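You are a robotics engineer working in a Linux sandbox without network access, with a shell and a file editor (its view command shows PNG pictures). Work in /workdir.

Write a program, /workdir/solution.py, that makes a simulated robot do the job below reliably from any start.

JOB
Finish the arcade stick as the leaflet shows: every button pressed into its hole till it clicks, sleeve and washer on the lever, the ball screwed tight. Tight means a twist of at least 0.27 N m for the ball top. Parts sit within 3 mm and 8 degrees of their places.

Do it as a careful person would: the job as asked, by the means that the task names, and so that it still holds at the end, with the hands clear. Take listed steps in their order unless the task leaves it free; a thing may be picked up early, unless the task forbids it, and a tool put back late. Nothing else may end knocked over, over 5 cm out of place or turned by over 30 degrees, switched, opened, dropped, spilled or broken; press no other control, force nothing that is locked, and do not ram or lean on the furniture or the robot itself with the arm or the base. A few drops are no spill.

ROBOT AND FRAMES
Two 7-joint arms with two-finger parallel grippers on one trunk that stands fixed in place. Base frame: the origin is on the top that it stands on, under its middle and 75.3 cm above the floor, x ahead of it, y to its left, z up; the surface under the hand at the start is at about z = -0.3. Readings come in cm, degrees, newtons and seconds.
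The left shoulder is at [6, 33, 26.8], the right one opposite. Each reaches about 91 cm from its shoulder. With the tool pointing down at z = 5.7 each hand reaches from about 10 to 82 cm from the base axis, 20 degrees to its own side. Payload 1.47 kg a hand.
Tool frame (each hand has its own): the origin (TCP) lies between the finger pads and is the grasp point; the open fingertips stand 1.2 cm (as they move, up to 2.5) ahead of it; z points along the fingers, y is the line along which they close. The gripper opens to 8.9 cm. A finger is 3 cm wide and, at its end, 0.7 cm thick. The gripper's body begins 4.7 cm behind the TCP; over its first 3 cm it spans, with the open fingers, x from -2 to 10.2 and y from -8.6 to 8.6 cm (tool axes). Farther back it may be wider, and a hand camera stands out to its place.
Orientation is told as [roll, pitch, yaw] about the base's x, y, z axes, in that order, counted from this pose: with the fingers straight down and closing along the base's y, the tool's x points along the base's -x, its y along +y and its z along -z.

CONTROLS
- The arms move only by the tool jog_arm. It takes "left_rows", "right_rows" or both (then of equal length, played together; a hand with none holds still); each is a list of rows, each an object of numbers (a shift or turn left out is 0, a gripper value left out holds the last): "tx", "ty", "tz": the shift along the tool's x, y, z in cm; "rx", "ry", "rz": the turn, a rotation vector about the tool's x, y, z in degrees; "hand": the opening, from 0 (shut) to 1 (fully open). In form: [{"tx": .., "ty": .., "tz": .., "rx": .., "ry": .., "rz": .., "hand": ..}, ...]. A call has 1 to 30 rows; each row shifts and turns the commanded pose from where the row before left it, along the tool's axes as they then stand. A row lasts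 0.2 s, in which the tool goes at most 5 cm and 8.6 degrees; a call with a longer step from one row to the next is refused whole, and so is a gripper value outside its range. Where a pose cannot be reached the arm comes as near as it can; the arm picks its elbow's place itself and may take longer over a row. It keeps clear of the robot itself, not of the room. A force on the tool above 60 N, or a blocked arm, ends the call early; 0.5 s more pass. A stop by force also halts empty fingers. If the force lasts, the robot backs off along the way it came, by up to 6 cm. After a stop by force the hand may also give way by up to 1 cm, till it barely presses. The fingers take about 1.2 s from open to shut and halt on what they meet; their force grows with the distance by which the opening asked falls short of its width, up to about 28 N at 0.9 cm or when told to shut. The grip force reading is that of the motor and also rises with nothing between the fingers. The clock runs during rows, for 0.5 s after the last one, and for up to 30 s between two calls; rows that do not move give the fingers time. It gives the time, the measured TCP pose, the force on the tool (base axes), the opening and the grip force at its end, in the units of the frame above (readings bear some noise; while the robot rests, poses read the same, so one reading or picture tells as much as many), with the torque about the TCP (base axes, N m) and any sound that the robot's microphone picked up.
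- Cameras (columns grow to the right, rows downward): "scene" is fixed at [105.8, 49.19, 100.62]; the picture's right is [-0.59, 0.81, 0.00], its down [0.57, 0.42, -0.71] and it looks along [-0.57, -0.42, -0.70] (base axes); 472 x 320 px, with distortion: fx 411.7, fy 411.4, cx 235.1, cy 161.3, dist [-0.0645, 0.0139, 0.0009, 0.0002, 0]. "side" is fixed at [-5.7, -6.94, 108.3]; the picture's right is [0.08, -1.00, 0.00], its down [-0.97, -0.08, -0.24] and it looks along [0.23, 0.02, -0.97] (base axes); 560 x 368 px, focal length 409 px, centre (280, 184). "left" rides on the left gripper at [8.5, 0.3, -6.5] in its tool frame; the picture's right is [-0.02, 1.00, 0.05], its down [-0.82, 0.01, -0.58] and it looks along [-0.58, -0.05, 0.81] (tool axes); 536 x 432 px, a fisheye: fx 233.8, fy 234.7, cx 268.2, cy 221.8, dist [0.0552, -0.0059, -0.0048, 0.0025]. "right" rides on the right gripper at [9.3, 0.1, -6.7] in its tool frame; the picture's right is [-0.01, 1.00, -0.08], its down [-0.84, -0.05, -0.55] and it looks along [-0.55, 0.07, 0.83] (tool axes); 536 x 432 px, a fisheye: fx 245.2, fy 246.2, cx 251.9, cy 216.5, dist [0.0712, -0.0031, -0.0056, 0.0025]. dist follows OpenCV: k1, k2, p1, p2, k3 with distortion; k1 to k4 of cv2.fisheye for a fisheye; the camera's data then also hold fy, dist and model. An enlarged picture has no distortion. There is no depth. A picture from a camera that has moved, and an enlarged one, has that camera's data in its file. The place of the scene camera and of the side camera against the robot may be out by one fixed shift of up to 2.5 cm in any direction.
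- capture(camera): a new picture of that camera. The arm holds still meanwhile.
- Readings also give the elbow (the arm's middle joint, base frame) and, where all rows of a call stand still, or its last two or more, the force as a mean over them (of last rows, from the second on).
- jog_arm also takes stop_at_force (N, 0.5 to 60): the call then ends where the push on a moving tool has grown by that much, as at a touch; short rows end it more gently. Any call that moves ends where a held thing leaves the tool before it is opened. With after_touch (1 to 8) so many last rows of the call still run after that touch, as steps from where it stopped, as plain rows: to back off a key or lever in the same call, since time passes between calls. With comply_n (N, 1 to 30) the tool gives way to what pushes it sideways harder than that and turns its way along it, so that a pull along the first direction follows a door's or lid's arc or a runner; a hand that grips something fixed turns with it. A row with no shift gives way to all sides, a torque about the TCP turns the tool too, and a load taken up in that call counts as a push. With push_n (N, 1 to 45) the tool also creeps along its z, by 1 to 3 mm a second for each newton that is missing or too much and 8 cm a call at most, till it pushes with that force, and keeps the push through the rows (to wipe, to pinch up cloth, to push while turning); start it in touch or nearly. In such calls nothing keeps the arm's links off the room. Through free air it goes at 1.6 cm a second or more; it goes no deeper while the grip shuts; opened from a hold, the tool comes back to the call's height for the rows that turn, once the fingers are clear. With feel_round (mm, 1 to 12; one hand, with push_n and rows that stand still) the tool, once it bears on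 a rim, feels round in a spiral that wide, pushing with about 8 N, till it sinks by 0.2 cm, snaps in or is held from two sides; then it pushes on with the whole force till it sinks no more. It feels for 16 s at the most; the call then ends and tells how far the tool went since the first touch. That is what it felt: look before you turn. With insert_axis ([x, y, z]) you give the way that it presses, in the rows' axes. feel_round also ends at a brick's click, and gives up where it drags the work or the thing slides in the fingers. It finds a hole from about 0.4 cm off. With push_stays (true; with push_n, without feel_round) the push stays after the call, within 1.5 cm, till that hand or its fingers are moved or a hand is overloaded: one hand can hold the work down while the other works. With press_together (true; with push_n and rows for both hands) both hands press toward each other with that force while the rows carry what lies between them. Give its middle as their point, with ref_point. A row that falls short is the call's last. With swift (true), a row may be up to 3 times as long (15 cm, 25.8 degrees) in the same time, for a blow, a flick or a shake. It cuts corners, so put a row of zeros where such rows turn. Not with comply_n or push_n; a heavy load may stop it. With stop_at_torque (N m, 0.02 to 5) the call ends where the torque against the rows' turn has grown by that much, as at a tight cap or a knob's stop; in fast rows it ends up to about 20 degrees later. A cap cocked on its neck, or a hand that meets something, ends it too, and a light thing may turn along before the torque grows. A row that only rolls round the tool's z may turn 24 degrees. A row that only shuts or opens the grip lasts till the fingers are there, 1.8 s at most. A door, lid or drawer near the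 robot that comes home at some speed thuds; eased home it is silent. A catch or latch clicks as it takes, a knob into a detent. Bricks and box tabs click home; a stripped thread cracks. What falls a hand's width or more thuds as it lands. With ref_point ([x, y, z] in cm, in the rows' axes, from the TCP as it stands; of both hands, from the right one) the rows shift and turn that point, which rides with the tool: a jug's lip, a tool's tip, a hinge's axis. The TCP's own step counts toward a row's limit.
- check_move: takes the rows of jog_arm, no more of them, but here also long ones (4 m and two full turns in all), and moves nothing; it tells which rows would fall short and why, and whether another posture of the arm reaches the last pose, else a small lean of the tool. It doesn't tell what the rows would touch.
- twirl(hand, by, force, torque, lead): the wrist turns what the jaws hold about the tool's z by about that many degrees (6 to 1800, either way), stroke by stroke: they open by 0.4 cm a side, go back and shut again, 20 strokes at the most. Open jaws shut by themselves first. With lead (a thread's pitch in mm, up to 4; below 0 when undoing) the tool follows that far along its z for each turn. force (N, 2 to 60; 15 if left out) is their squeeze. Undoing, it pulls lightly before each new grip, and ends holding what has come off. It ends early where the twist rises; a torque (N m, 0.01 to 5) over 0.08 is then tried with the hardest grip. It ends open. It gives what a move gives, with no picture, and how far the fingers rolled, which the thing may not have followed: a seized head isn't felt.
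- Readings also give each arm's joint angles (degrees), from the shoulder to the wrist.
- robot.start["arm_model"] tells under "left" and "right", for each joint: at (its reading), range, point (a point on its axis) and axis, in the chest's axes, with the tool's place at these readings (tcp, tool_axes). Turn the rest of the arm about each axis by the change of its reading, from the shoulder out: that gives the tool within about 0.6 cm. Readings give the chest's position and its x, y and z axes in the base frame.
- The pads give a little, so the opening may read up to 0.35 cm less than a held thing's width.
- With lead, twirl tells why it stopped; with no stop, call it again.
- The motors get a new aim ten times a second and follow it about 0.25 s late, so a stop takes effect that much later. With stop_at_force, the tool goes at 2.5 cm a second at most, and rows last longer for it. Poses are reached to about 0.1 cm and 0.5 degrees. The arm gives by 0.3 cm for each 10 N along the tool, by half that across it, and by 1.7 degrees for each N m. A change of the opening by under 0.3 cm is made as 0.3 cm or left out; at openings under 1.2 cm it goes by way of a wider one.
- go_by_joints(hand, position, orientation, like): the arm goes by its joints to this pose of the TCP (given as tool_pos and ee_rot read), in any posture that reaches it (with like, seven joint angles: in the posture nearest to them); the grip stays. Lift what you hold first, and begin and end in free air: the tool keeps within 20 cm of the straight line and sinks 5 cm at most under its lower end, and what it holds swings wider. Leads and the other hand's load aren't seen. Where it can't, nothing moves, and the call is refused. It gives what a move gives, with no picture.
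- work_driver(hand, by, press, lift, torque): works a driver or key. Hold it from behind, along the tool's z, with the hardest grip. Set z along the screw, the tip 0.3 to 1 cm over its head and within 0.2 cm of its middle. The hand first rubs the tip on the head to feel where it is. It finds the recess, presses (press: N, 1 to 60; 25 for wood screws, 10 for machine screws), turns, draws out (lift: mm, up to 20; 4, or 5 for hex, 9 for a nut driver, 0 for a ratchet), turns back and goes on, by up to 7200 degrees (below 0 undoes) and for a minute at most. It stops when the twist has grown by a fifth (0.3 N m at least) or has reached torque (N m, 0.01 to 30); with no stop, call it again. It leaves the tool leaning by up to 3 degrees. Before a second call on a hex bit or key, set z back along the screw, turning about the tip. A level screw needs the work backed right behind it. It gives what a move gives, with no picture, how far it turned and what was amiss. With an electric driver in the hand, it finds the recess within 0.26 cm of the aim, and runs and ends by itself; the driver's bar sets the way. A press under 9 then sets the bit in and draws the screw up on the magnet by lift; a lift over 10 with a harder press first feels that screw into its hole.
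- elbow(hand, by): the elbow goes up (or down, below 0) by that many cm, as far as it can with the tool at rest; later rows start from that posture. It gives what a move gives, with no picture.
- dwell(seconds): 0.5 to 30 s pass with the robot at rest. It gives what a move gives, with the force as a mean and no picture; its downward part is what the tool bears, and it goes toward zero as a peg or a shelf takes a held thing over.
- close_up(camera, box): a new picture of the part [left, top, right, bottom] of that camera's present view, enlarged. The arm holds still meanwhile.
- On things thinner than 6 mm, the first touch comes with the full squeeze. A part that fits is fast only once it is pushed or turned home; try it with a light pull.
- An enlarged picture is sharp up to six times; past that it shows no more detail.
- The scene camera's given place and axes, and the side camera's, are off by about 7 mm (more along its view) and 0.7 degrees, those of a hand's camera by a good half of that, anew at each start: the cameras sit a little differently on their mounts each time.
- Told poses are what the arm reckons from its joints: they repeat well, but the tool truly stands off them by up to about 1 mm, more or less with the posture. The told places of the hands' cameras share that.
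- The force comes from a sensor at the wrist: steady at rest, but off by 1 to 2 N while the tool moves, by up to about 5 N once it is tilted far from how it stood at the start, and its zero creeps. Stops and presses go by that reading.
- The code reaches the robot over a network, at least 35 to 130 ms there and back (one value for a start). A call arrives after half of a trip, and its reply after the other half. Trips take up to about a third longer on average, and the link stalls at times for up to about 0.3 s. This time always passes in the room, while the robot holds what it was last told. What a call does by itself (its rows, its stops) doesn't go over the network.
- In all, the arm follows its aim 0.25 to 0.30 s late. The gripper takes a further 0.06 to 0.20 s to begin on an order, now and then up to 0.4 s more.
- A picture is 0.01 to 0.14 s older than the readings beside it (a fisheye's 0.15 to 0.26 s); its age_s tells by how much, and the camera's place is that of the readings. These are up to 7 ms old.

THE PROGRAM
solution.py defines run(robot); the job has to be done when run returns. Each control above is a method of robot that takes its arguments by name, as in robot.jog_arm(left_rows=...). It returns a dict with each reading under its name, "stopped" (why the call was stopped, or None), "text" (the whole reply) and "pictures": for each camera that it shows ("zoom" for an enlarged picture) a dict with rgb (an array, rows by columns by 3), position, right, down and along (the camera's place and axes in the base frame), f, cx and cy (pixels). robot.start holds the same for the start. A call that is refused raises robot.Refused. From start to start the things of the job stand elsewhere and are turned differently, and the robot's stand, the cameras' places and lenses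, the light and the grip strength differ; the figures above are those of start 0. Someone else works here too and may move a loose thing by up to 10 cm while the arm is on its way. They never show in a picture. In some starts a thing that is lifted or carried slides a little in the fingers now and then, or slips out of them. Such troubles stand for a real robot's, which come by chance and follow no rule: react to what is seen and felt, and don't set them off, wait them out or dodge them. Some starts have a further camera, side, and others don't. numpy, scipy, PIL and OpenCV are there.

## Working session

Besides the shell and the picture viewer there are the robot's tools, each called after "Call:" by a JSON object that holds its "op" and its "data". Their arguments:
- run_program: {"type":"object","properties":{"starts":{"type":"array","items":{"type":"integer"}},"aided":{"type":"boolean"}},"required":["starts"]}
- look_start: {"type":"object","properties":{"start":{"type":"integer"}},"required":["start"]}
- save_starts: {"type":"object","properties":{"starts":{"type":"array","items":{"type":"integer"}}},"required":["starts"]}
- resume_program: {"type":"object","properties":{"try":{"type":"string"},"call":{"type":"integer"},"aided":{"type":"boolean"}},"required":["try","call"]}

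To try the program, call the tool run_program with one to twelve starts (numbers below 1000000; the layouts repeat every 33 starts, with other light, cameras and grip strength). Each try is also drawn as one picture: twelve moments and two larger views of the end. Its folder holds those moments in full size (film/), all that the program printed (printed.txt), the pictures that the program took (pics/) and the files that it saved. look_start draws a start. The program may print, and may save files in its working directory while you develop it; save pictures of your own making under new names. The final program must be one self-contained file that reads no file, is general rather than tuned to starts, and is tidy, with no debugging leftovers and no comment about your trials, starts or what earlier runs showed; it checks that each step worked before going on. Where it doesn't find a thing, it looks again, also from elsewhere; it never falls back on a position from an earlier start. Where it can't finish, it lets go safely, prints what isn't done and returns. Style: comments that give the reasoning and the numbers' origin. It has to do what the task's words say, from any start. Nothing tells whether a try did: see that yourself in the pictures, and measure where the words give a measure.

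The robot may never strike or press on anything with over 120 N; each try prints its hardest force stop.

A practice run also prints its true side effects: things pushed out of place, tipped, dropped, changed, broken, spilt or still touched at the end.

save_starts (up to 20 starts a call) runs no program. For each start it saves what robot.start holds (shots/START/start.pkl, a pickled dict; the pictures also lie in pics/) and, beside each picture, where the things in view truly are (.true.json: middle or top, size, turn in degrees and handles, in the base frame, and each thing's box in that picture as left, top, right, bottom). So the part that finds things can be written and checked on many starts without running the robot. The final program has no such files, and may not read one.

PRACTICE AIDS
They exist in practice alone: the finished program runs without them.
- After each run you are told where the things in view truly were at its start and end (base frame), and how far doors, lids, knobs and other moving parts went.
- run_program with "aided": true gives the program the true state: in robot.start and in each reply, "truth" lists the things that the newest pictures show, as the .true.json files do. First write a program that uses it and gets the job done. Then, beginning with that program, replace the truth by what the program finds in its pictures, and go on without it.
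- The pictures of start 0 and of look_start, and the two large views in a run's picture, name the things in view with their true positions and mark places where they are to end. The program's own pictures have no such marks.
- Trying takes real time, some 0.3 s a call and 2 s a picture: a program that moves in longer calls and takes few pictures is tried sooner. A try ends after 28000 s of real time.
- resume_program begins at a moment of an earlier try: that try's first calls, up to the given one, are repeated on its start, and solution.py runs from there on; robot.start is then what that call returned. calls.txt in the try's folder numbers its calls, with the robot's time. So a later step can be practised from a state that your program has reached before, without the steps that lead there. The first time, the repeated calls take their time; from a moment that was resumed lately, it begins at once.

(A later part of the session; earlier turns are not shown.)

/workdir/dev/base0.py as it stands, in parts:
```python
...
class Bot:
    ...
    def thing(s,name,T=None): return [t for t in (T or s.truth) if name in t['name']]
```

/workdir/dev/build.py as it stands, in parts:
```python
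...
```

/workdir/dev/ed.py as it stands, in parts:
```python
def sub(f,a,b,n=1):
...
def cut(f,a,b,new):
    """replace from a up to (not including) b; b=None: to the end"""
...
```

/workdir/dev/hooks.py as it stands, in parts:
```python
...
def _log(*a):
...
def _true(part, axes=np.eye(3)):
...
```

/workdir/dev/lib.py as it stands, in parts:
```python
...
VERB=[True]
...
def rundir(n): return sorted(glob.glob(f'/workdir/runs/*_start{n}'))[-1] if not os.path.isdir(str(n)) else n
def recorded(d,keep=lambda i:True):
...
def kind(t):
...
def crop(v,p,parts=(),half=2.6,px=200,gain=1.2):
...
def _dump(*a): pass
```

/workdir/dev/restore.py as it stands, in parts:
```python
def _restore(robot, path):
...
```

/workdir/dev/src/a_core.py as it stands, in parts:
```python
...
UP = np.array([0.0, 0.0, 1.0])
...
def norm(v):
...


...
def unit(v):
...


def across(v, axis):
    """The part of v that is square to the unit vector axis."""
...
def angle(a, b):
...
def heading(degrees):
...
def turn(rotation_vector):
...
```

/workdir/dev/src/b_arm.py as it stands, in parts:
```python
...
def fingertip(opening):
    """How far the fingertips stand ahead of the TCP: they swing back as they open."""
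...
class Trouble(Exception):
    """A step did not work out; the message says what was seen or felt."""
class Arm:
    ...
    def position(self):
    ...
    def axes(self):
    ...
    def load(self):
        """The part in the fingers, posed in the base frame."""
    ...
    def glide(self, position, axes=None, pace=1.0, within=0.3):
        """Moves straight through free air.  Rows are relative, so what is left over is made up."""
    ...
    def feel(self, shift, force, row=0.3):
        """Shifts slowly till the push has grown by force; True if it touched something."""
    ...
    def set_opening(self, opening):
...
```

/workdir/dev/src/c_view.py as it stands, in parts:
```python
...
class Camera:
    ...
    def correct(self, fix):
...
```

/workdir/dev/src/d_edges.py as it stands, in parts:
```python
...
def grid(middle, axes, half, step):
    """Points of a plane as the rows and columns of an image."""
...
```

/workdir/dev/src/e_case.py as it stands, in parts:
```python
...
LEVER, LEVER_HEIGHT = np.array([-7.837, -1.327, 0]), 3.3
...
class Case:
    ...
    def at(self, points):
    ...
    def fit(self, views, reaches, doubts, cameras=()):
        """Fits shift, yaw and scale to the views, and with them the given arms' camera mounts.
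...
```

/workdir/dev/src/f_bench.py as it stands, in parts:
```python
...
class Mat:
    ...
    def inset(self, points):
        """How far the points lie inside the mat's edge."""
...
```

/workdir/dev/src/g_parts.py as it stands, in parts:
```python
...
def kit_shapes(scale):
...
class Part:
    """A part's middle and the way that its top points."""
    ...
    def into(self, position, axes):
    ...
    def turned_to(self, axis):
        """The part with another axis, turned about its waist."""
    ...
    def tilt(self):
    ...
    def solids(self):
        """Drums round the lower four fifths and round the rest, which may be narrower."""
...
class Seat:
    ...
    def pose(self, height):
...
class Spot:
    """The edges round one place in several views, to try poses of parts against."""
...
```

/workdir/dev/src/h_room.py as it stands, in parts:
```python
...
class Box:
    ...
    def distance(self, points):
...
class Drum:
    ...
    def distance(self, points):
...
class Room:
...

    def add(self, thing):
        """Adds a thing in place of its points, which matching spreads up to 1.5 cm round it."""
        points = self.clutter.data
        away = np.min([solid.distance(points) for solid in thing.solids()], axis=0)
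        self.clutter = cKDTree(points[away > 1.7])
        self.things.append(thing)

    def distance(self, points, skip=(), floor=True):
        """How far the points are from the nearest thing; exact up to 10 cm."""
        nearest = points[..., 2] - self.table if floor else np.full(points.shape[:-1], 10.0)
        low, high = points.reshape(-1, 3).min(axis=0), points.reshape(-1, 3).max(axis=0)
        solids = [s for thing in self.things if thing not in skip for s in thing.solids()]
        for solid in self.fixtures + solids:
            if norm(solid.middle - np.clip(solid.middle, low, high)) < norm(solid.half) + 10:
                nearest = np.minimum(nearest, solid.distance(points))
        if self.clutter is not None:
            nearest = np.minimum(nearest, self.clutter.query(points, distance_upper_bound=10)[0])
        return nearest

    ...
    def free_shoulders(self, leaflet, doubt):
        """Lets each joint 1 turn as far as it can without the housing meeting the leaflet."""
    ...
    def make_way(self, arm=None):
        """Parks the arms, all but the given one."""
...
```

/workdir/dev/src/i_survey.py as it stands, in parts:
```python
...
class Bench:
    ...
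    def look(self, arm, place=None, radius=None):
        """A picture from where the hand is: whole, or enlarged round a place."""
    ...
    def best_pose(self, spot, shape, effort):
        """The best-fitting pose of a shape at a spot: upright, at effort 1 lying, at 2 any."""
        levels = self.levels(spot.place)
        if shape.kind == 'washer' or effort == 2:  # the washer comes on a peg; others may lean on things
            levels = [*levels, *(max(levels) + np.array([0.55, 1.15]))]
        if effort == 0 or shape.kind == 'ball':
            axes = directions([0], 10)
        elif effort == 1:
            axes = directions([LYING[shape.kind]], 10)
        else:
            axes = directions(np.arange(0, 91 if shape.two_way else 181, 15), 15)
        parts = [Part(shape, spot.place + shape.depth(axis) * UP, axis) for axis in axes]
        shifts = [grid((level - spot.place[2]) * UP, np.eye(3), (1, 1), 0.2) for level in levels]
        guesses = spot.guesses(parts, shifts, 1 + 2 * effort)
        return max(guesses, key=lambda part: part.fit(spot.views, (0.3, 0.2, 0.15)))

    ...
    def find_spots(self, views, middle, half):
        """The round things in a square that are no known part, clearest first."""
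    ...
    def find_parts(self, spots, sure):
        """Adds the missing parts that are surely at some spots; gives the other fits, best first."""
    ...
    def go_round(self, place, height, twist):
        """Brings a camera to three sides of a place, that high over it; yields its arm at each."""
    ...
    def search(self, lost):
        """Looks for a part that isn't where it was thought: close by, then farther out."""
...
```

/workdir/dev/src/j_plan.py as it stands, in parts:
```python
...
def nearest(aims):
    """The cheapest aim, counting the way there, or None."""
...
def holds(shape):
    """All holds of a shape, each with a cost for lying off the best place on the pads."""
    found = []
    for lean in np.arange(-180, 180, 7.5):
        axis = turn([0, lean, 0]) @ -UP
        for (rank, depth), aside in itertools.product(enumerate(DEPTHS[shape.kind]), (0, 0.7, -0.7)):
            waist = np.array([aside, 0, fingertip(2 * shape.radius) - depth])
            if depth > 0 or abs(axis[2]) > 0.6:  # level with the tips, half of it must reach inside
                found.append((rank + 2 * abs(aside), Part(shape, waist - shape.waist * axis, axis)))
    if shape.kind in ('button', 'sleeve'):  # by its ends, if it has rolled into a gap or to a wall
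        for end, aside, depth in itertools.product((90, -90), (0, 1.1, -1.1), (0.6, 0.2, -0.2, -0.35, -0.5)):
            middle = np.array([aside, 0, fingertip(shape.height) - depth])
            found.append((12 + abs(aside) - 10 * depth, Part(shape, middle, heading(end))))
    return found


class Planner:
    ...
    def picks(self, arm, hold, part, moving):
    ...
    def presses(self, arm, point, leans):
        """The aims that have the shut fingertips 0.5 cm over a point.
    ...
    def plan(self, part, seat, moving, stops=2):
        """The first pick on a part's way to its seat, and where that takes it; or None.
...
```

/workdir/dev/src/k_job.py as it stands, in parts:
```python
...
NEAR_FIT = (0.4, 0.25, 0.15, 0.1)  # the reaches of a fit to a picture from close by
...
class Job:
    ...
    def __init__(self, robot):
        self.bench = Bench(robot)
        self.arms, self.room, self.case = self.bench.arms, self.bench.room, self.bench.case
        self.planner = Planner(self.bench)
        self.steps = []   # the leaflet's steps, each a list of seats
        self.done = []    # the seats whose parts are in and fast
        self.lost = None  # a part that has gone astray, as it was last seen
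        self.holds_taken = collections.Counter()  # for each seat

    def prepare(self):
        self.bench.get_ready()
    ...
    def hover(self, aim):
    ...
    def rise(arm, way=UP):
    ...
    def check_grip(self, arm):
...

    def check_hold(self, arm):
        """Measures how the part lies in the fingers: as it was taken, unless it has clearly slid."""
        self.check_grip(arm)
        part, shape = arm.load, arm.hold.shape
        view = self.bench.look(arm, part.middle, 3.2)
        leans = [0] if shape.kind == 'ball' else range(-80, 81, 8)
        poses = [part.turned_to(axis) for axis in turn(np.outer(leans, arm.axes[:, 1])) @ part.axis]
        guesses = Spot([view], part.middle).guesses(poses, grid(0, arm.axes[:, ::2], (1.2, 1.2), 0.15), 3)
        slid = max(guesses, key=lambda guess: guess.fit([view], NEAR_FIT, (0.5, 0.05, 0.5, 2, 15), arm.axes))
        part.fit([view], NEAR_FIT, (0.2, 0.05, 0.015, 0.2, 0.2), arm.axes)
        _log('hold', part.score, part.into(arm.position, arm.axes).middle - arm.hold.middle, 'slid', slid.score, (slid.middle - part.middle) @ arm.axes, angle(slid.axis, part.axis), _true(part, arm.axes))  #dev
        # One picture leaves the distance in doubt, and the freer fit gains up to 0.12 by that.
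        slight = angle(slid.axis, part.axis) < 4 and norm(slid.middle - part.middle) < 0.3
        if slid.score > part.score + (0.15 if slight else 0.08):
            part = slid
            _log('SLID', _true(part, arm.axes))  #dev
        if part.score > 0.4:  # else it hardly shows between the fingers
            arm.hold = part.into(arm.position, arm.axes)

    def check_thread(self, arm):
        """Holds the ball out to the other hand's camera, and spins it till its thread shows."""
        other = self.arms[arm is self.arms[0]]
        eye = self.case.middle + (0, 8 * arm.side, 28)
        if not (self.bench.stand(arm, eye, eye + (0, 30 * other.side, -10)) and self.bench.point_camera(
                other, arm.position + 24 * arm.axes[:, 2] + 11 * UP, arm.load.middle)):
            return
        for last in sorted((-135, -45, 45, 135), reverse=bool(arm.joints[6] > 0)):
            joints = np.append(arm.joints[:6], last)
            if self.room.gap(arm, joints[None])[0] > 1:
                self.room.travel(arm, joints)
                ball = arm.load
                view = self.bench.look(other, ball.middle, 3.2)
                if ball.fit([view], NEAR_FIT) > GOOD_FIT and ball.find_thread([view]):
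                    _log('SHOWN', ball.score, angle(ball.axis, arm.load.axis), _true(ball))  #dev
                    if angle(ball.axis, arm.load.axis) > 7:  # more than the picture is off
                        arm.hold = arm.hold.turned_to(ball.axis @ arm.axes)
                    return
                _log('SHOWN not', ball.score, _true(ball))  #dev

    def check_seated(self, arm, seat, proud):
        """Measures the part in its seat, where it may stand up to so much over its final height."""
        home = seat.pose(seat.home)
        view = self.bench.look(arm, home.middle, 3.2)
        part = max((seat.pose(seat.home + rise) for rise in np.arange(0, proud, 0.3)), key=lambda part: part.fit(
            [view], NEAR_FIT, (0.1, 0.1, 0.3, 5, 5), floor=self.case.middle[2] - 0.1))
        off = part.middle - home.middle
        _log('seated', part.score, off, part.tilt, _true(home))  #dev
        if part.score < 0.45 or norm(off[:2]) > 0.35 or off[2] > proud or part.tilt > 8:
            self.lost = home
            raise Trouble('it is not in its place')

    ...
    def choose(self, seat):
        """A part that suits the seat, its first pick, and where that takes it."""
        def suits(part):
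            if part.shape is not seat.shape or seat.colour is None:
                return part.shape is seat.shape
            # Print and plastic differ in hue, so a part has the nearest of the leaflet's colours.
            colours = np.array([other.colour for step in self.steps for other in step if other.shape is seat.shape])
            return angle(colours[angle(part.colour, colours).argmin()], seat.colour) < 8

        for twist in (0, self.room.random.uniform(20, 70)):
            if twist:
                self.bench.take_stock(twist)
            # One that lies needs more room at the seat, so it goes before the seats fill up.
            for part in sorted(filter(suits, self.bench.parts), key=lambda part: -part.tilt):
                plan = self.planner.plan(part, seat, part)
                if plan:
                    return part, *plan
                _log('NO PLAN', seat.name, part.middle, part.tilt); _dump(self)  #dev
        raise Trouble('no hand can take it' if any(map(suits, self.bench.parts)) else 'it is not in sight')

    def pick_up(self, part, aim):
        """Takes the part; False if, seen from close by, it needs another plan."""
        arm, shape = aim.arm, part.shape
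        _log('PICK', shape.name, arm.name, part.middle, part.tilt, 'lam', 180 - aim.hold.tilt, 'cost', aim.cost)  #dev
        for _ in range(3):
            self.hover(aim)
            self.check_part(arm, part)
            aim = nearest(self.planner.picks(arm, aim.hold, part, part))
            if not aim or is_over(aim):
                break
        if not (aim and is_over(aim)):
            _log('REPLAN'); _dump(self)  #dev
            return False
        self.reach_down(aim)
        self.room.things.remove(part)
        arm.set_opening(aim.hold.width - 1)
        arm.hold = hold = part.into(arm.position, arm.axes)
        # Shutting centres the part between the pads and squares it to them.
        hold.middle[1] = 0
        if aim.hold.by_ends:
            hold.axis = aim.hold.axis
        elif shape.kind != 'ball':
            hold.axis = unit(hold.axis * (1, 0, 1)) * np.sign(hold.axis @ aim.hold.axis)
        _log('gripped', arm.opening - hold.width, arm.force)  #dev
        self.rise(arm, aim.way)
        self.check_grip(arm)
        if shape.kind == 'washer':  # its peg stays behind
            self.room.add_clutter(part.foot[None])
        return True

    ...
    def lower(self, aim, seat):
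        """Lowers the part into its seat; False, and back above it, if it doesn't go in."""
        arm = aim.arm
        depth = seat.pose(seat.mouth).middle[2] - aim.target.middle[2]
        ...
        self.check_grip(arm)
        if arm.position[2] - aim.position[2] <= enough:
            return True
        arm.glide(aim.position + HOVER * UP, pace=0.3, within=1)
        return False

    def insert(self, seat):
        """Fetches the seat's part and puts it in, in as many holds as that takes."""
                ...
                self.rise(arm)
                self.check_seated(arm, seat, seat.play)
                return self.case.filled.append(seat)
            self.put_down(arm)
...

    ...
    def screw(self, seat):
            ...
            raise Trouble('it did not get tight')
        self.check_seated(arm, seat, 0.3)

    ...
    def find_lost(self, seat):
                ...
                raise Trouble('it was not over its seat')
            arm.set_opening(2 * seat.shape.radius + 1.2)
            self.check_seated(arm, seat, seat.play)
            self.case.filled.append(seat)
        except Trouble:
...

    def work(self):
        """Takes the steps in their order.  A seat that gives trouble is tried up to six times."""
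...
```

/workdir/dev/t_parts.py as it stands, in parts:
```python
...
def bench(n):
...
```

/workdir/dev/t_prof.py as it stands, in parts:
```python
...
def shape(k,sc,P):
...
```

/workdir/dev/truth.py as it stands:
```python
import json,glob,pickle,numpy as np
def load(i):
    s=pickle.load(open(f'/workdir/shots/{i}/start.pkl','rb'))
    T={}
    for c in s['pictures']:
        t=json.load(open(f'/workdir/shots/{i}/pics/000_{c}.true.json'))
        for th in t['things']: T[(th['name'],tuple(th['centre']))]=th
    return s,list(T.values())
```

```bash
cd /workdir/dev; export OMP_NUM_THREADS=1; cat src/e_case.py | head -60; cat > t1.py <<'E'
from lib import *
d=rundir(123); st=pickle.load(open(d+'/state497.pkl','rb')); print(st['table'],st['case'])
start,arms,V=recorded(d,lambda i:i in(152,155,158,644,647,650))
for a,f in zip(arms,st['fix']): a.lens_fix=f
for v in V: v.correct(v.arm.lens_fix)
sh=kit_shapes(st['case'][2])['sleeve']; ims=[]
for vs,m in((V[:3],[33.4,.1,.3]),(V[3:],[33.4,.3,-.2])):
    p=max((Part(sh,np.array(m),heading(y)) for y in (-83.,7.,0.,14.)),key=lambda p:p.fit(vs,(.3,.2,.15)))
    print(p.score,p.middle,p.axis,[round(copy.copy(p).fit([v],(.3,.2,.15)),2) for v in vs],[round(copy.copy(p).fit([v],NEAR_FIT),2) for v in vs],[v.arm.name for v in vs],[v.grain for v in vs])
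    ims.append(np.hstack([crop(v,p.middle,[p],2,400,1.1) for v in vs]))
cv2.imwrite('m.png',np.vstack(ims))
E
python3 t1.py
```

```text
# ------------------------------------------------------------------------------------ the case
# Sizes of the case and the parts were measured in enlarged pictures.  A kit may be some percent
# larger or smaller as a whole; that scale is taken from the case.  The case's frame lies in the
# middle of its panel, with x away from the lever and y towards the row of small holes.

CASE_HALF, CASE_HEIGHT = np.array([12.215, 8.39]), 4.37
MAT_HALF, MAT_THICKNESS = np.array([33.2, 15.55]), 0.95
# The holes in the order of the leaflet's steps: small ones, upper row, lower row.
HOLES = np.array([(x, y, 0) for ys in ((5.73,) * 4, (-0.753, 0.582, 0.582, 0.015),
                                       (-4.47, -3.134, -3.134, -3.709))
                  for x, y in zip((-1.34, 2.10, 5.635, 9.163), ys)])
HOLE_RADII = np.repeat([1.108, 1.402], [4, 8])
LEVER, LEVER_HEIGHT = np.array([-7.837, -1.327, 0]), 3.3
STRIPES, STRIPE_HALF = np.array([(x, 5.36, 0) for x in (-10.44, -9.57, -8.72)]), (0.31, 1.92)


def panel_outline(covered):
    """The panel's points, tangents and brighter side: holes, the logo's stripes, then the rim."""
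    pieces = [(circle(hole, radius, 20), -1 if has_button else 1)
              for hole, radius, has_button in zip(HOLES, HOLE_RADII, covered)]
    pieces += [(rectangle(stripe, STRIPE_HALF, 0.7), -1) for stripe in STRIPES]
    pieces += [(rectangle(0, CASE_HALF, 1.0), 1)]
    return join((*piece, np.full(len(piece[0]), brighter)) for piece, brighter in pieces)


class Case:
    def __init__(self):
        # The robot stands on the same table, so this height is right to a cm or so.
        self.middle = (MAT_THICKNESS + CASE_HEIGHT - 0.5) * UP
        self.axes, self.scale = np.eye(3), 1.0
        self.filled = []  # the seats that have their parts

    def at(self, points):
        return self.middle + self.scale * points @ self.axes.T

    @property
    def foot(self):
        return self.middle[2] - CASE_HEIGHT * self.scale

    @property
    def fitted(self):
        return [seat.pose(seat.home) for seat in self.filled]

    @property
    def covered(self):
        """For each hole, whether it has its button."""
        return [any(np.all(seat.place == hole) for seat in self.filled) for hole in HOLES]

    def inset(self, points):
        """How far the points lie inside the panel's edge."""
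        return np.min(CASE_HALF * self.scale - np.abs((points - self.middle) @ self.axes[:, :2]), axis=-1)

    def solids(self):
        half = np.append(CASE_HALF, CASE_HEIGHT / 2) * self.scale
        return [Box(self.middle - half[2] * UP, self.axes, half),
                Drum(self.at(LEVER + LEVER_HEIGHT / 2 * UP), UP, 0.3, LEVER_HEIGHT * self.scale),
                *(solid for part in self.fitted for solid in part.solids())]

    def search(self, views, near, half):
        """Looks for the panel, turned any way, round a place; True if it was found."""
-0.7438187461292735 (array([45.45,  9.53,  4.55]), array([[-0.13, -0.99,  0.  ],
       [ 0.99, -0.13,  0.  ],
       [ 0.  ,  0.  ,  1.  ]]), np.float64(0.9841960129696592))
0.6966001331008703 [33.43  0.08  0.25] [0.98 0.21 0.07] [np.float64(0.75), np.float64(0.7), np.float64(0.68)] [np.float64(0.78), np.float64(0.84), np.float64(0.72)] ['left', 'left', 'left'] [np.float32(1.2437342), np.float32(1.4402149), np.float32(1.0383279)]
0.6883416337934015 [33.39  0.22 -0.22] [0.99 0.1  0.05] [np.float64(0.65), np.float64(0.69), np.float64(0.79)] [np.float64(0.68), np.float64(0.71), np.float64(0.82)] ['left', 'left', 'left'] [np.float32(1.2762861), np.float32(1.1792476), np.float32(0.96420306)]
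```

View /workdir/dev/m.png

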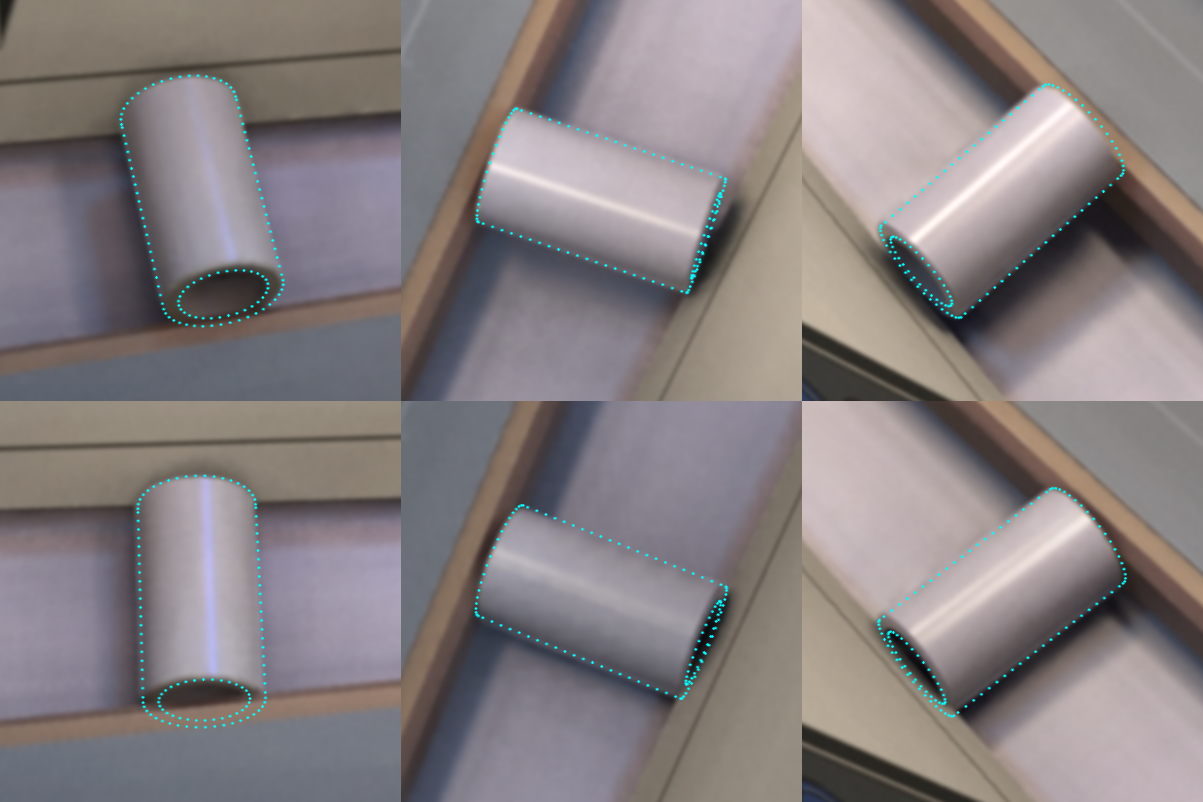

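```bash
cd /workdir/dev; export OMP_NUM_THREADS=1; cat >> lib.py <<'E'
def restored(d,state,keep=lambda i:False):
    d=rundir(d); start,arms,V=recorded(d,keep); ns=dict(globals()); exec(open('/workdir/dev/restore.py').read(),ns)
    v0=VERB[0]; VERB[0]=False; job=ns['_restore'](arms[0].robot,f'{d}/state{state}.pkl' if state else sorted(glob.glob(d+'/state*.pkl'),key=lambda s:int(s.split('state')[-1][:-4]))[0]); VERB[0]=v0
    for v in V: v.arm=job.arms[v.arm.name=='right']; v.correct(v.arm.lens_fix)
    return job,V
E
cat > t1.py <<'E'
from lib import *
job,V=restored(123,497,lambda i:i in(152,155,158,644,647,650)); b=job.bench
for vs,m in((V[:3],[33.45,.16,.1]),(V[3:],[33.31,1.06,.79])):
    b.room.things=[t for t in b.room.things if not(isinstance(t,Part) and t.shape.kind=='sleeve')]
    sp=b.find_spots(vs,np.array(m),3)
    for s in sp: print(s.place,s.roundness,len(s.views))
    b.find_parts(sp,.55)
E
python3 t1.py; cat t_parts.py
```

```text
[33.75 -1.64 -0.14] 29.869053976876394 3
[33.15  1.36 -0.14] 20.044583865574428 3
   not 1 sleeve [33.29, 0.17, -0.1] 76.33 0.44
found 2 sleeve [33.43, 0.08, -0.06] 85.72 0.68 0.68 [154.0, 145.0, 149.0]
[33.61 -1.34 -0.14] 34.931913648332866 3
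[33.31  1.66 -0.14] 17.262832369123185 3
   not 1 sleeve [33.49, -0.34, -0.08] 88.04 0.44
   not 2 sleeve [33.46, -0.34, -0.1] 78.55 0.52
   not 2 sleeve [33.24, 0.7, 0.47] 75.39 0.43
from lib import *
def survey_views(n):
    s,A,V=recorded(n,lambda i:i<175); b=Bench.__new__(Bench); b.arms=A; b.room=Room(A); b.case=Case()
    V=[v for v in V if ('survey' in v.where or 'picture' in v.where) and 'glance' not in v.where and 'collect' not in v.where]; F=[v for v in V if v.bend is not None]
    k=0
    while not b.case.search(F[k:k+1],F[k].eye,(50,50)): k+=1
    F=F[k+1:]; Z=[v for v in V if v.bend is None]; return s,b,F,Z
def bench(n):
    s,b,F,Z=survey_views(n); b.go_round=lambda *a,**k: []; b.understand(list(zip(F[::2],F[1::2])),Z); return s,b,F,Z
if __name__=='__main__':
  import lib
  for n in sys.argv[1:]:
    lines=[]; lib._log=lambda *a: lines.append(a); t=time.time(); s,b,F,Z=bench(n); T={(t['name'],tuple(np.round(np.array(t['centre'][:2])/3))):t for v in F for t in v.truth or [] if kind(t)!='case'}.values() or [t for t in load(int(n)%33)[1] if kind(t)!='case']
    print(n,'time',round(time.time()-t),[(a[0],round(float(a[2] if a[0]=='calibrated' else a[1]),2)) for a in lines if a[0] in('calibrated','mat','plan','thread')],len(b.parts),'clutter',b.room.clutter.n); o=[]
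    for t in T:
        q=min(b.parts,key=lambda q:norm(q.middle-t['centre'])); e=norm(q.middle-t['centre']); o.append((round(q.score,2),kind(t)[:2]))
        if e>.35 or kind(t) not in q.shape.name or abs(q.tilt-t['tilt'])>5: print('   OFF',t['name'],t['centre'],t['tilt'],q.shape.name,q.middle,round(q.tilt),[(a[1],a[2][:6],round(a[4]),round(float(a[5]),2)) for a in lines if a[0]=='   not' and norm(a[3]-t['centre'])<1.5])
    print('  ',*['%s%.2f'%(k,x) for x,k in sorted(o)[:6]]); print('   not:',[(a[1],a[2][:6],a[3].round().astype(int).tolist(),round(float(a[5]),2)) for a in sorted([a for a in lines if a[0]=='   not'],key=lambda a:-a[5])[:4]])
```

```bash
cd /workdir/dev; export OMP_NUM_THREADS=1; cat ed.py; cat > /tmp/e.py <<'E'
import sys; sys.path.insert(0,'/workdir/dev')
from ed import *
sub('i',"""        shifts = [grid((level - spot.place[2]) * UP, np.eye(3), (1, 1), 0.2) for level in levels]
""","""        # A sleeve on its side isn't round, so its spot may lie beside it.
        half = 1.8 if effort and shape.kind == 'sleeve' else 1
        shifts = [grid((level - spot.place[2]) * UP, np.eye(3), (half, half), 0.2) for level in levels]
""")
E
python3 /tmp/e.py; python3 t1.py; cat > t_seat.py <<'E'
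from lib import *
import re
VERB[0]=False; ims=[]
def score(job,seat,v,proud):
    home=seat.pose(seat.home)
    part = max((seat.pose(seat.home + rise) for rise in np.arange(0, proud, 0.3)), key=lambda part: part.fit([v], NEAR_FIT, (0.1, 0.1, 0.3, 5, 5), floor=job.case.middle[2] - 0.1))
    return part
for d in sorted(glob.glob('/workdir/runs/01[2-5]_*')+glob.glob('/workdir/runs/02[2-9]*')):
    log=open(d+'/log.txt').read(); c=[re.search(r'\[(\d+)\] DONE '+k,log) for k in('sleeve','washer')]
    if not all(c) or not os.path.exists(d+'/rec.pkl'): continue
    c=[int(m[1]) for m in c]
    try: job,V=restored(d,0,lambda i:i in c)
    except Exception as e: print(d,e); continue
    t=[t for t in V[0].truth if kind(t)=='case']; ts=[t for t in V[0].truth if kind(t)=='sleeve'][0]
    if ts['tilt']<5: job.case.middle=job.case.middle+(ts['centre']-job.case.at(LEVER))*(1,1,0)
    P=[score(job,job.seats[k],v,.35) for k,v in(('sleeve',V[0]),('washer',V[0]),('washer',V[1]),('sleeve',V[1]))]
    print(d[-12:],*['%.2f %s %.0f |'%(p.score,(p.middle-job.seats[p.shape.name].pose(0).middle).round(2),p.tilt) for p in P])
    ims.append(np.vstack([crop(V[0],P[1].middle,[P[1]],2.4,200,1.5),crop(V[1],P[2].middle,[],2.4,200,1.5)]))
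ims+=[ims[0]*0]*(-len(ims)%6); cv2.imwrite('m.png',np.vstack([np.hstack(ims[i:i+6]) for i in range(0,len(ims),6)]))
E
python3 t_seat.py
```

```text
def sub(f,a,b,n=1):
    f='/workdir/dev/src/'+[x for x in __import__('os').listdir('/workdir/dev/src') if x.startswith(f+'_')][0] if len(f)==1 else f
    s=open(f).read(); assert s.count(a)>=1,(f,a); assert n==0 or s.count(a)==1,('many',f,a); open(f,'w').write(s.replace(a,b))
def cut(f,a,b,new):
    """replace from a up to (not including) b; b=None: to the end"""
    f='/workdir/dev/src/'+[x for x in __import__('os').listdir('/workdir/dev/src') if x.startswith(f+'_')][0] if len(f)==1 else f
    s=open(f).read(); assert s.count(a)==1,(s.count(a),f,a); i=s.index(a); j=len(s) if b is None else s.index(b,i+1); open(f,'w').write(s[:i]+new+s[j:])
[33.75 -1.64 -0.14] 29.869053976876394 3
[33.15  1.36 -0.14] 20.044583865574428 3
found 1 sleeve [33.43, 0.08, -0.07] 86.16 0.7 0.7 [154.0, 145.0, 149.0]
[33.61 -1.34 -0.14] 34.931913648332866 3
[33.31  1.66 -0.14] 17.262832369123185 3
found 1 sleeve [33.39, 0.22, -0.09] 87.18 0.69 0.69 [143.0, 137.0, 143.0]
/014_start77 0.87 [-0.03  0.09  0.12] 1 | 0.31 [-0.03  0.   -0.01] 6 | 0.73 [-0.    0.08  0.18] 1 | 0.86 [0.03 0.03 0.15] 1 |
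015_start104 0.87 [-0.02  0.04  0.15] 1 | 0.26 [ 0.   -0.02  0.04] 4 | 0.70 [-0.04 -0.01  0.16] 0 | 0.86 [-0.   -0.    0.15] 3 |
015_start110 0.86 [-0.08 -0.08 -0.04] 0 | 0.28 [-0.03 -0.08 -0.1 ] 8 | 0.85 [-0.   -0.14 -0.04] 0 | 0.89 [ 0.   -0.08  0.  ] 3 |
/015_start34 0.90 [-0.02  0.09  0.15] 0 | 0.28 [ 0.04  0.01 -0.13] 2 | 0.79 [0.01 0.03 0.17] 0 | 0.88 [0.01 0.07 0.17] 2 |
/015_start58 0.79 [-0.04  0.06  0.1 ] 0 | 0.24 [-0.03  0.06  0.08] 3 | 0.71 [0.03 0.04 0.07] 1 | 0.77 [0.03 0.04 0.05] 3 |
/015_start88 0.92 [-0.04  0.07  0.12] 1 | 0.31 [-0.    0.01  0.05] 8 | 0.83 [-0.03  0.07  0.16] 0 | 0.90 [-0.03  0.06  0.14] 3 |
/022_start47 0.51 [-0.12  0.12 -0.05] 2 | 0.21 [ 0.07 -0.03  0.37] 2 | 0.21 [ 0.05  0.13 -0.09] 2 | 0.23 [-0.02 -0.09  0.4 ] 12 |
/022_start49 0.91 [-0.01 -0.06  0.03] 1 | 0.33 [-0.02 -0.01 -0.03] 5 | 0.66 [-0.05 -0.13  0.02] 0 | 0.87 [-0.05 -0.07 -0.  ] 2 |
/022_start53 0.90 [-0.03  0.08  0.08] 1 | 0.32 [-0.02 -0.01 -0.04] 6 | 0.72 [-0.05  0.01  0.14] 0 | 0.87 [ 0.   -0.    0.15] 3 |
/022_start66 0.87 [ 0.09 -0.08  0.05] 1 | 0.32 [ 0.04  0.02 -0.15] 2 | 0.74 [ 0.05 -0.11  0.17] 0 | 0.88 [ 0.06 -0.06  0.14] 3 |
/022_start91 0.80 [-0.1  -0.04  0.02] 0 | 0.28 [-0.02 -0.05 -0.09] 7 | 0.65 [0.   0.1  0.15] 0 | 0.77 [0.03 0.02 0.04] 3 |
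```

View /workdir/dev/m.png

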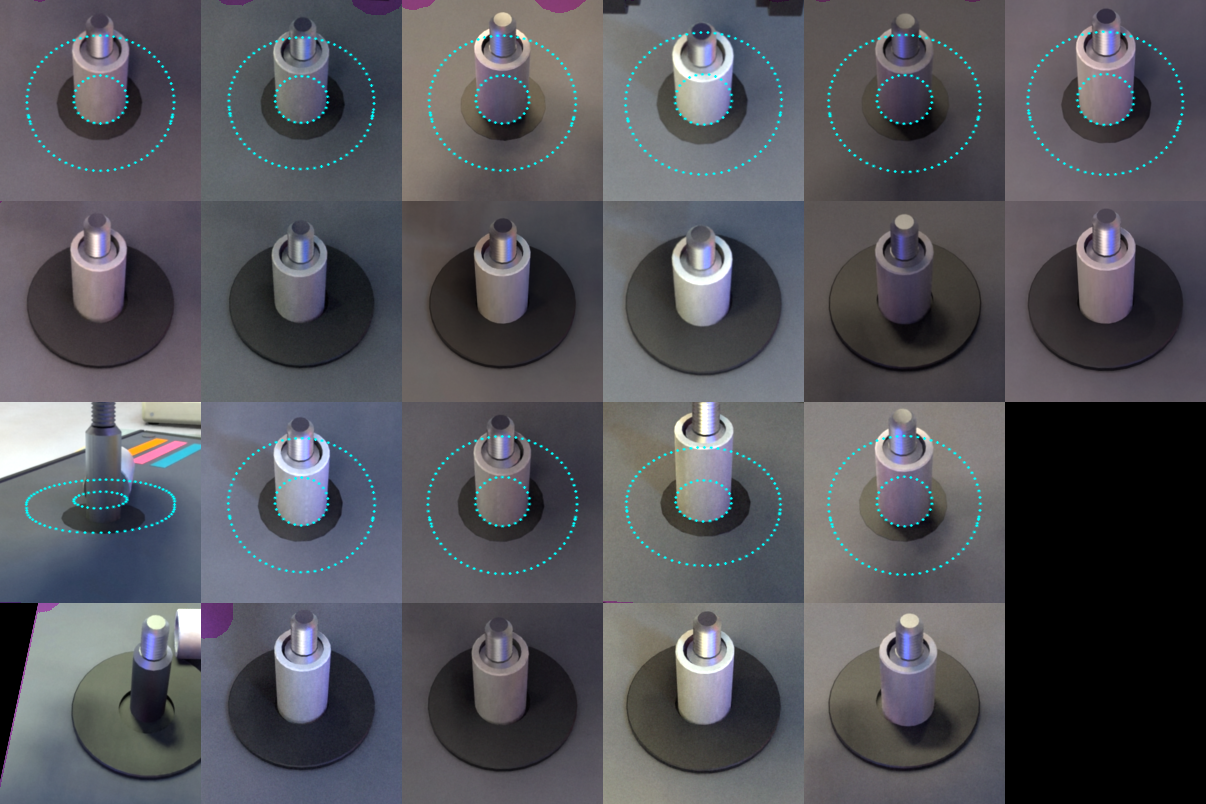

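```bash
cd /workdir/dev; export OMP_NUM_THREADS=1; cat > /tmp/e.py <<'E'
import sys; sys.path.insert(0,'/workdir/dev')
from ed import *
cut('k',"    def check_hold(self, arm):","    def check_thread(",'''    def check_hold(self, arm):
        """Measures how the part lies in the fingers: as it was taken, unless it has clearly slid."""
        self.check_grip(arm)
        part, shape = arm.load, arm.hold.shape
        view = self.bench.look(arm, part.middle, 3.2)
        # The pads hold the sleeve all along its sides, and the ball's outline shows no tilt.
        leans, doubt = ([0], 1) if shape.kind in ('sleeve', 'ball') else (range(-80, 81, 8), 15)
        poses = [part.turned_to(axis) for axis in turn(np.outer(leans, arm.axes[:, 1])) @ part.axis]
        guesses = Spot([view], part.middle).guesses(poses, grid(0, arm.axes[:, ::2], (1.2, 1.2), 0.15), 3)
        slid = max(guesses, key=lambda guess: guess.fit([view], NEAR_FIT, (0.5, 0.05, 0.5, 2, doubt), arm.axes))
        # One picture leaves the distance in doubt, so only a shift across the sight counts.
        shift = across(slid.middle - part.middle, unit(part.middle - view.eye))
        part.fit([view], NEAR_FIT, (0.2, 0.05, 0.015, 0.2, 0.2), arm.axes)
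        _log('hold', part.score, part.into(arm.position, arm.axes).middle - arm.hold.middle, 'slid', slid.score, (slid.middle - part.middle) @ arm.axes, angle(slid.axis, part.axis), _true(part, arm.axes))  #dev
        if slid.score > part.score + 0.08 and (norm(shift) > 0.25 or angle(slid.axis, part.axis) > 4):
            part = slid
            _log('SLID', _true(part, arm.axes))  #dev
        if part.score > 0.4:  # else it hardly shows between the fingers
            arm.hold = part.into(arm.position, arm.axes)

''')
cut('k',"    def check_seated(self, arm, seat, proud):","    # ------",'''    def check_seated(self, arms, seat, proud):
        """Measures the part in its seat, where it may stand up to so much over its final height."""
        home = seat.pose(seat.home)
        views = [self.bench.look(arm, home.middle, 3.2) for arm in arms]
        part = max((seat.pose(seat.home + rise) for rise in np.arange(0, proud, 0.3)), key=lambda part: part.fit(
            views, NEAR_FIT, (0.1, 0.1, 0.3, 5, 5), floor=self.case.middle[2] - 0.1))
        off = part.middle - home.middle
        _log('seated', part.score, off, part.tilt, _true(home))  #dev
        # The bare lever is so like its sleeve that it scores up to 0.55, the sleeve 0.75 and more.
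        least = 0.65 if seat.shape.kind == 'sleeve' else 0.45
        if part.score < least or norm(off[:2]) > 0.35 or off[2] > proud or part.tilt > 8:
            self.lost = home
            raise Trouble('it is not in its place')

''')
sub('k',"self.check_seated(arm, seat, seat.play)\n                return","self.check_seated([arm], seat, seat.play)\n                return")
sub('k',"self.check_seated(arm, seat, 0.3)","self.check_seated([arm], seat, 0.3)")
sub('k',"""        if arm.position[2] - aim.position[2] <= enough:
            return True""","""        # Farther aside than the spiral reaches, it has slipped down beside its seat.
        if arm.position[2] - aim.position[2] <= enough and norm((arm.position - aim.position)[:2]) < 0.85:
            return True""")
E
python3 /tmp/e.py; cd ../runs; grep -h -B1 ' seated' 01[5-9]*/log.txt 02*/log.txt | grep 'lowered 0.5' | cut -c1-100 | awk '{print}' | head -70; grep -h ' seated' 01[5-9]*/log.txt 02*/log.txt | awk '{print $3}' | sort -n | head -12 | tr '\n' ' '
```

```text
[196] lowered 0.5 0.69 [-0.1, -0.04, -0.34] [-0.9, 0.0, 1.6]
[223] lowered 0.5 0.69 [-0.01, -0.0, -0.3] [-0.6, -0.3, 1.2]
[252] lowered 0.5 0.49 [0.1, -0.1, -0.29] [0.6, -0.1, 0.3]
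[463] lowered 0.5 0.69 [0.07, -0.0, -0.33] [0.6, -0.2, 1.0]
[277] lowered 0.5 0.69 [-0.2, -0.07, -0.26] [1.8, -3.4, 2.2]
[353] lowered 0.5 0.69 [-0.0, 0.01, -0.25] [0.0, -0.6, 0.5]
[558] lowered 0.5 2.06 [-0.36, -1.28, -0.88] [-0.3, 0.3, 1.2]
[629] lowered 0.5 2.26 [-0.32, 0.14, -0.39] [0.3, 0.4, 1.2]
[216] lowered 0.5 0.68 [-0.02, -0.03, -0.19] [0.5, 0.1, 0.9]
[244] lowered 0.5 0.68 [0.02, -0.08, -0.29] [0.5, 0.9, 0.8]
[527] lowered 0.5 2.25 [-0.0, -0.22, -0.47] [-0.9, -0.2, 1.3]
[183] lowered 0.5 0.7 [-0.05, 0.01, -0.36] [0.3, -0.2, 0.9]
[421] lowered 0.5 0.7 [-0.01, 0.01, -0.34] [0.8, 1.1, 2.0]
[476] lowered 0.5 0.7 [0.01, 0.04, -0.43] [-7.2, -4.7, 4.8]
[502] lowered 0.5 2.99 [-0.06, 0.12, -0.26] [1.0, 0.5, 0.8]
[520] lowered 0.5 2.29 [-0.1, 0.01, -0.42] [-0.4, 1.4, 0.7]
[538] lowered 0.5 0.6 [0.02, 0.08, -0.1] [0.0, 1.5, 0.2]
[179] lowered 0.5 0.72 [-0.21, -0.13, -0.08] [-0.4, -0.2, 1.0]
[210] lowered 0.5 0.72 [0.03, -0.14, -0.4] [0.4, 0.7, 0.3]
[322] lowered 0.5 0.51 [-0.13, 0.2, -0.05] [0.9, 0.1, 0.6]
[355] lowered 0.5 0.72 [0.05, -0.03, -0.28] [0.7, -0.2, 0.8]
[413] lowered 0.5 0.72 [-0.02, 0.09, -0.48] [-0.6, 0.0, 1.0]
[443] lowered 0.5 0.72 [-0.04, 0.05, -0.5] [-0.1, -0.6, 1.1]
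[535] lowered 0.5 3.08 [0.04, -0.14, -0.29] [0.3, 3.6, -0.3]
[186] lowered 0.5 0.71 [-0.04, 0.11, -0.37] [-5.9, -3.7, 4.2]
[367] lowered 0.5 0.71 [-0.03, -0.08, -0.24] [-0.4, -0.7, 1.4]
[395] lowered 0.5 0.71 [-0.04, -0.03, -0.44] [0.0, 0.2, 0.3]
[422] lowered 0.5 0.71 [-0.07, 0.02, -0.5] [1.6, 0.1, 0.3]
[496] lowered 0.5 3.04 [-0.15, -0.01, -0.31] [0.0, 0.8, 0.0]
[514] lowered 0.5 2.33 [-0.03, 0.19, -0.58] [-5.5, 1.9, 4.8]
0.55 0.64 0.66 0.69 0.69 0.7 0.73 0.74 0.74 0.74 0.75 0.75 
```

```bash
cd /workdir/dev; export OMP_NUM_THREADS=1; cat > /tmp/e.py <<'E'
import sys; sys.path.insert(0,'/workdir/dev')
from ed import *
sub('k',"[:2]) < 0.85:","[:2]) < 0.7:")
sub('k',"""            arm.set_opening(2 * seat.shape.radius + 1.2)
            self.check_seated(arm, seat, seat.play)
""","""            arm.set_opening(2 * seat.shape.radius + 1.2)
            self.check_seated(itertools.chain([arm], self.bench.go_round(place, 20, 0)), seat, seat.play)
""")
sub('k',"""                _log('NO PLAN', seat.name, part.middle, part.tilt); _dump(self)  #dev
""","""                _log('NO PLAN', seat.name, part.middle, part.tilt); _dump(self)  #dev
                if not self.leaflet_moved and self.make_room(part):
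                    self.room.things.remove(part)
                    self.lost = part  # it may have leant on the leaflet
                    raise Trouble('it lay too close to the leaflet')
""")
sub('k',"""    def pick_up(self, part, aim):""","""    def make_room(self, part):
        \"\"\"Slides the leaflet back a little, if the part lies right at its foot; True if so.\"\"\"
        leaflet = self.bench.leaflet
        if leaflet.solids()[0].distance(part.middle) > part.shape.radius + 2:
            return False
        out = unit(across(leaflet.axes[:, 2], UP))
        # A push near its middle and low down neither turns nor tips it.  The pads' sides do the
        # pushing, with the camera turned away, and they start 1 cm off the page.
        near = (3 * leaflet.middle + across(part.middle - leaflet.middle, leaflet.axes[:, 2])) / 3
        points = [near + leaflet.axes[:, 1] * (self.room.table + height - near[2]) / leaflet.axes[2, 1]
                  for height in (3, 6.5)]
        aim = nearest([aim for point in points for arm in self.arms
                       for aim in self.planner.presses(arm, point + 2.3 * out, [0])
                       if angle(aim.axes[:, 0], out) < 25])
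        if not aim:
            return False
        arm, self.leaflet_moved = aim.arm, True
        self.hover(aim)
        arm.glide(aim.position, aim.axes, pace=0.3)
        arm.feel(-3.7 * out, 20)  # it goes by about half of the 5 cm that it may be out of place
        _log('NUDGE', arm.name, aim.position, arm.position, arm.force)  #dev
        leaflet.middle = leaflet.middle - out * max((aim.position - arm.position) @ out - 1, 0)
        arm.glide(aim.position, pace=0.3)
        self.rise(arm)
        self.room.free_shoulders(leaflet, 0.5)
        return True

    def pick_up(self, part, aim):""")
sub('k',"""        self.holds_taken = collections.Counter()  # for each seat
""","""        self.holds_taken = collections.Counter()  # for each seat
        self.leaflet_moved = False
""")
E
python3 /tmp/e.py; cat restore.py > x1.py; cat >> x1.py <<'E'
def run(robot):
    job = _restore(robot, '/workdir/runs/022_start123/state497.pkl')
    job.steps = job.steps[3:]
    job.work()
    job.room.make_way()
E
python3 build.py x1.py; cat > t1.py <<'E'
from lib import *
job,V=restored(123,497); b=job.bench; part=[p for p in b.parts if p.shape.kind=='sleeve'][0]
part.middle=np.array([33.39,.22,-.14]); part.axis=unit(np.array([.99,.1,0]))
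l=b.leaflet; out=unit(across(l.axes[:,2],UP)); print(l.solids()[0].distance(part.middle),out,[a.sweep for a in b.arms])
for k in range(3):
    l.middle=l.middle-out*.9; b.room.free_shoulders(l,.5); t=time.time(); p=job.planner.plan(part,job.seats['sleeve'],part)
    print(k,time.time()-t,p and (p[0].cost,p[0].arm.name,p[0].hold.middle,p[0].hold.axis,p[0].axes[:,2],p[1]))
E
python3 t1.py
```

```text
2299 lines
0.6774403323860887 [1.  0.1 0. ] [array([-14., 120.]), array([-120.,  120.])]
sweep left 76.9 [-2.0, 120.0] -2.12 -36.0
sweep right 28.7 [-120.0, 120.0] 4.45 -38.0
0 31.050069570541382 None
sweep left 76.9 [4.0, 120.0] -2.51 -32.0
sweep right 28.7 [-120.0, 120.0] 3.86 -36.0
1 32.9382598400116 None
sweep left 76.9 [10.0, 120.0] -2.83 -28.0
sweep right 28.7 [-120.0, 120.0] 3.29 -32.0
2 32.448490619659424 None
```

```bash
cd /workdir/dev; export OMP_NUM_THREADS=1; cat > t1.py <<'E'
from lib import *
job,V=restored(123,497); b=job.bench; part=[p for p in b.parts if p.shape.kind=='sleeve'][0]
part.middle=np.array([33.39,.22,-.14]); part.axis=unit(np.array([.99,.1,0]))
l=b.leaflet; out=unit(across(l.axes[:,2],UP)); print(l.middle,l.half,l.axes, b.mat.inset(part.middle),b.case.inset(part.middle))
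l.middle=l.middle-out*2.7; b.room.free_shoulders(l,.5)
c=b.room.clutter.data; print(c[norm(c-part.middle)<9][:20]); sh=part.shape
for aside in(.7,-.7,1.1,-1.1):
  for lean in (75,90,105):
    h=Part(sh,np.array([aside,0,fingertip(1.2)-.4]),turn([0,lean,0])@-UP)
    print(aside,lean,[[(round(a.cost,1),a.axes[:,0].round(1).tolist()) for a in job.planner.picks(arm,h,part,part)] for arm in b.arms])
print([(p.shape.name,p.middle) for p in b.parts])
E
python3 t1.py
```

```text
[24.66  3.61 12.69] [21.54 15.6 ] [[-0.1  -0.51  0.86]
 [ 1.   -0.05  0.08]
 [ 0.    0.86  0.51]] -1.3212120732730988 -4.921685548198482
sweep left 76.9 [10.0, 120.0] -2.83 -28.0
sweep right 28.7 [-120.0, 120.0] 3.29 -32.0
[[32.5  3.   3. ]
 [32.5  3.5  3. ]
 [33.   1.   2.5]
 [33.5  3.   2. ]
 [34.5  3.   2. ]
 [35.  -7.   1.5]
 [35.   2.   2. ]
 [35.   2.5  2. ]
 [35.   3.   2.5]
 [35.   3.5  2. ]
 [35.   4.   2. ]
 [35.5  2.   2. ]
 [35.5  2.   2.5]
 [35.5  2.5  2. ]
 [35.5  2.5  2.5]
 [35.5  3.   2. ]
 [35.5  3.   2.5]
 [35.5  3.   3. ]
 [35.5  3.5  2. ]
 [35.5  3.5  2.5]]
0.7 75 [[], []]
0.7 90 [[], []]
0.7 105 [[], []]
-0.7 75 [[], []]
-0.7 90 [[], []]
-0.7 105 [[], []]
1.1 75 [[], []]
1.1 90 [[(np.float64(6.9), [1.0, 0.1, 0.0]), (np.float64(7.8), [1.0, 0.1, 0.0])], [(np.float64(6.9), [1.0, 0.1, 0.0]), (np.float64(7.8), [1.0, 0.1, 0.0])]]
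1.1 105 [[(np.float64(6.3), [1.0, 0.1, -0.3]), (np.float64(7.3), [1.0, 0.1, -0.3])], []]
-1.1 75 [[], []]
-1.1 90 [[], []]
-1.1 105 [[], []]
[('washer', array([34.72, 29.41,  1.46])), ('ball', array([27.07, 34.31,  0.82])), ('sleeve', array([33.39,  0.22, -0.14]))]
```

```bash
cd /workdir/dev; export OMP_NUM_THREADS=1; cat > /tmp/e.py <<'E'
import sys; sys.path.insert(0,'/workdir/dev')
from ed import *
sub('j',"(0, 0.7, -0.7)):","(0, 0.7, -0.7, 1.1, -1.1)):")
sub('j',"(rank + 2 * abs(aside), Part","(rank + 4 * aside ** 2, Part")
sub('j',"(0.6, 0.2, -0.2, -0.35, -0.5)","(0.6, 0.2, -0.1)")
sub('j',"if it has rolled into a gap or to a wall","if it has rolled up to a wall")
cut('h',"    def add(self, thing):","    def distance(self, points, skip",'''    def clear(self, solids):
        """Forgets the points on these solids, which matching spreads up to 1.5 cm round them."""
        points = self.clutter.data
        away = np.min([solid.distance(points) for solid in solids], axis=0)
        self.clutter = cKDTree(points[away > 1.7])

    def add(self, thing):
        self.clear(thing.solids())
        self.things.append(thing)

''')
sub('k',"""        out = unit(across(leaflet.axes[:, 2], UP))
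""","""        self.room.clear([Drum(part.middle, UP, 5, 6)])  # stray matches gather in that narrow gap
        out = unit(across(leaflet.axes[:, 2], UP))
""")
E
python3 /tmp/e.py; python3 build.py x1.py
```

```text
2303 lines
```

Call:
{"op": "resume_program", "data": {"try": "022_start123", "call": 497, "aided": true}}

```text
start 123: the program ran to its end; ended at 1217 s after 150 calls; force stops 0; side effects: none; picture: runs/023_start123/film.png
truly, at the start (base frame, cm): arcade stick case middle [45.4, 9.6, 3.9], turned 98.0 degrees; shaft sleeve middle [33.4, 0.1, 0.3], turned -79.0 degrees; dust washer middle [34.7, 29.4, 1.4], turned 77.0 degrees; large red pushbutton middle [50.8, 35.7, 1.4], turned -180.0 degrees; large yellow pushbutton middle [43.8, 30.5, 1.4], turned -61.0 degrees; large green pushbutton middle [66.9, 18.7, 0.5], turned -22.0 degrees; large blue pushbutton middle [61.8, -0.5, 1.4], turned 55.0 degrees; large blue pushbutton middle [34.5, -23.9, 0.5], turned 177.0 degrees; large red pushbutton middle [50.5, 45.2, 0.5], turned 145.0 degrees; large yellow pushbutton middle [66.3, -6.6, 1.4], turned 18.0 degrees; large green pushbutton middle [50.9, -11.2, 1.4], turned -77.0 degrees; small white pushbutton middle [46.4, -22.5, 1.4], turned -29.0 degrees; small orange pushbutton middle [52.2, 25.7, 1.4], turned -104.0 degrees; small orange pushbutton middle [57.5, -20.9, 1.4], turned 2.0 degrees; small white pushbutton middle [63.0, 9.7, 1.4], turned -142.0 degrees; ball top middle [27.0, 34.3, 0.8], turned 11.0 degrees
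truly, at the end (base frame, cm): arcade stick case middle [45.4, 9.6, 3.9], turned 97.0 degrees; shaft sleeve middle [47.7, 2.2, 5.6], turned -63.0 degrees; dust washer middle [47.8, 2.3, 4.6], turned 117.0 degrees; large red pushbutton middle [48.2, 12.0, 4.0], turned 134.0 degrees; large yellow pushbutton middle [47.8, 15.5, 4.0], turned -32.0 degrees; large green pushbutton middle [44.2, 15.0, 4.0], turned -14.0 degrees; large blue pushbutton middle [44.3, 18.5, 4.0], turned 65.0 degrees; large blue pushbutton middle [50.0, 8.9, 4.0], turned -173.0 degrees; large red pushbutton middle [46.3, 8.4, 4.0], turned 165.0 degrees; large yellow pushbutton middle [44.6, 11.5, 4.0], turned 38.0 degrees; large green pushbutton middle [47.9, 19.0, 4.0], turned -28.0 degrees; small white pushbutton middle [38.7, 17.8, 4.0], turned 2.0 degrees; small orange pushbutton middle [39.6, 10.9, 4.0], turned -93.0 degrees; small orange pushbutton middle [39.2, 14.3, 4.0], turned 40.0 degrees; small white pushbutton middle [40.0, 7.6, 4.0], turned -93.0 degrees; ball top middle [47.7, 2.1, 8.2], turned -42.0 degrees
```

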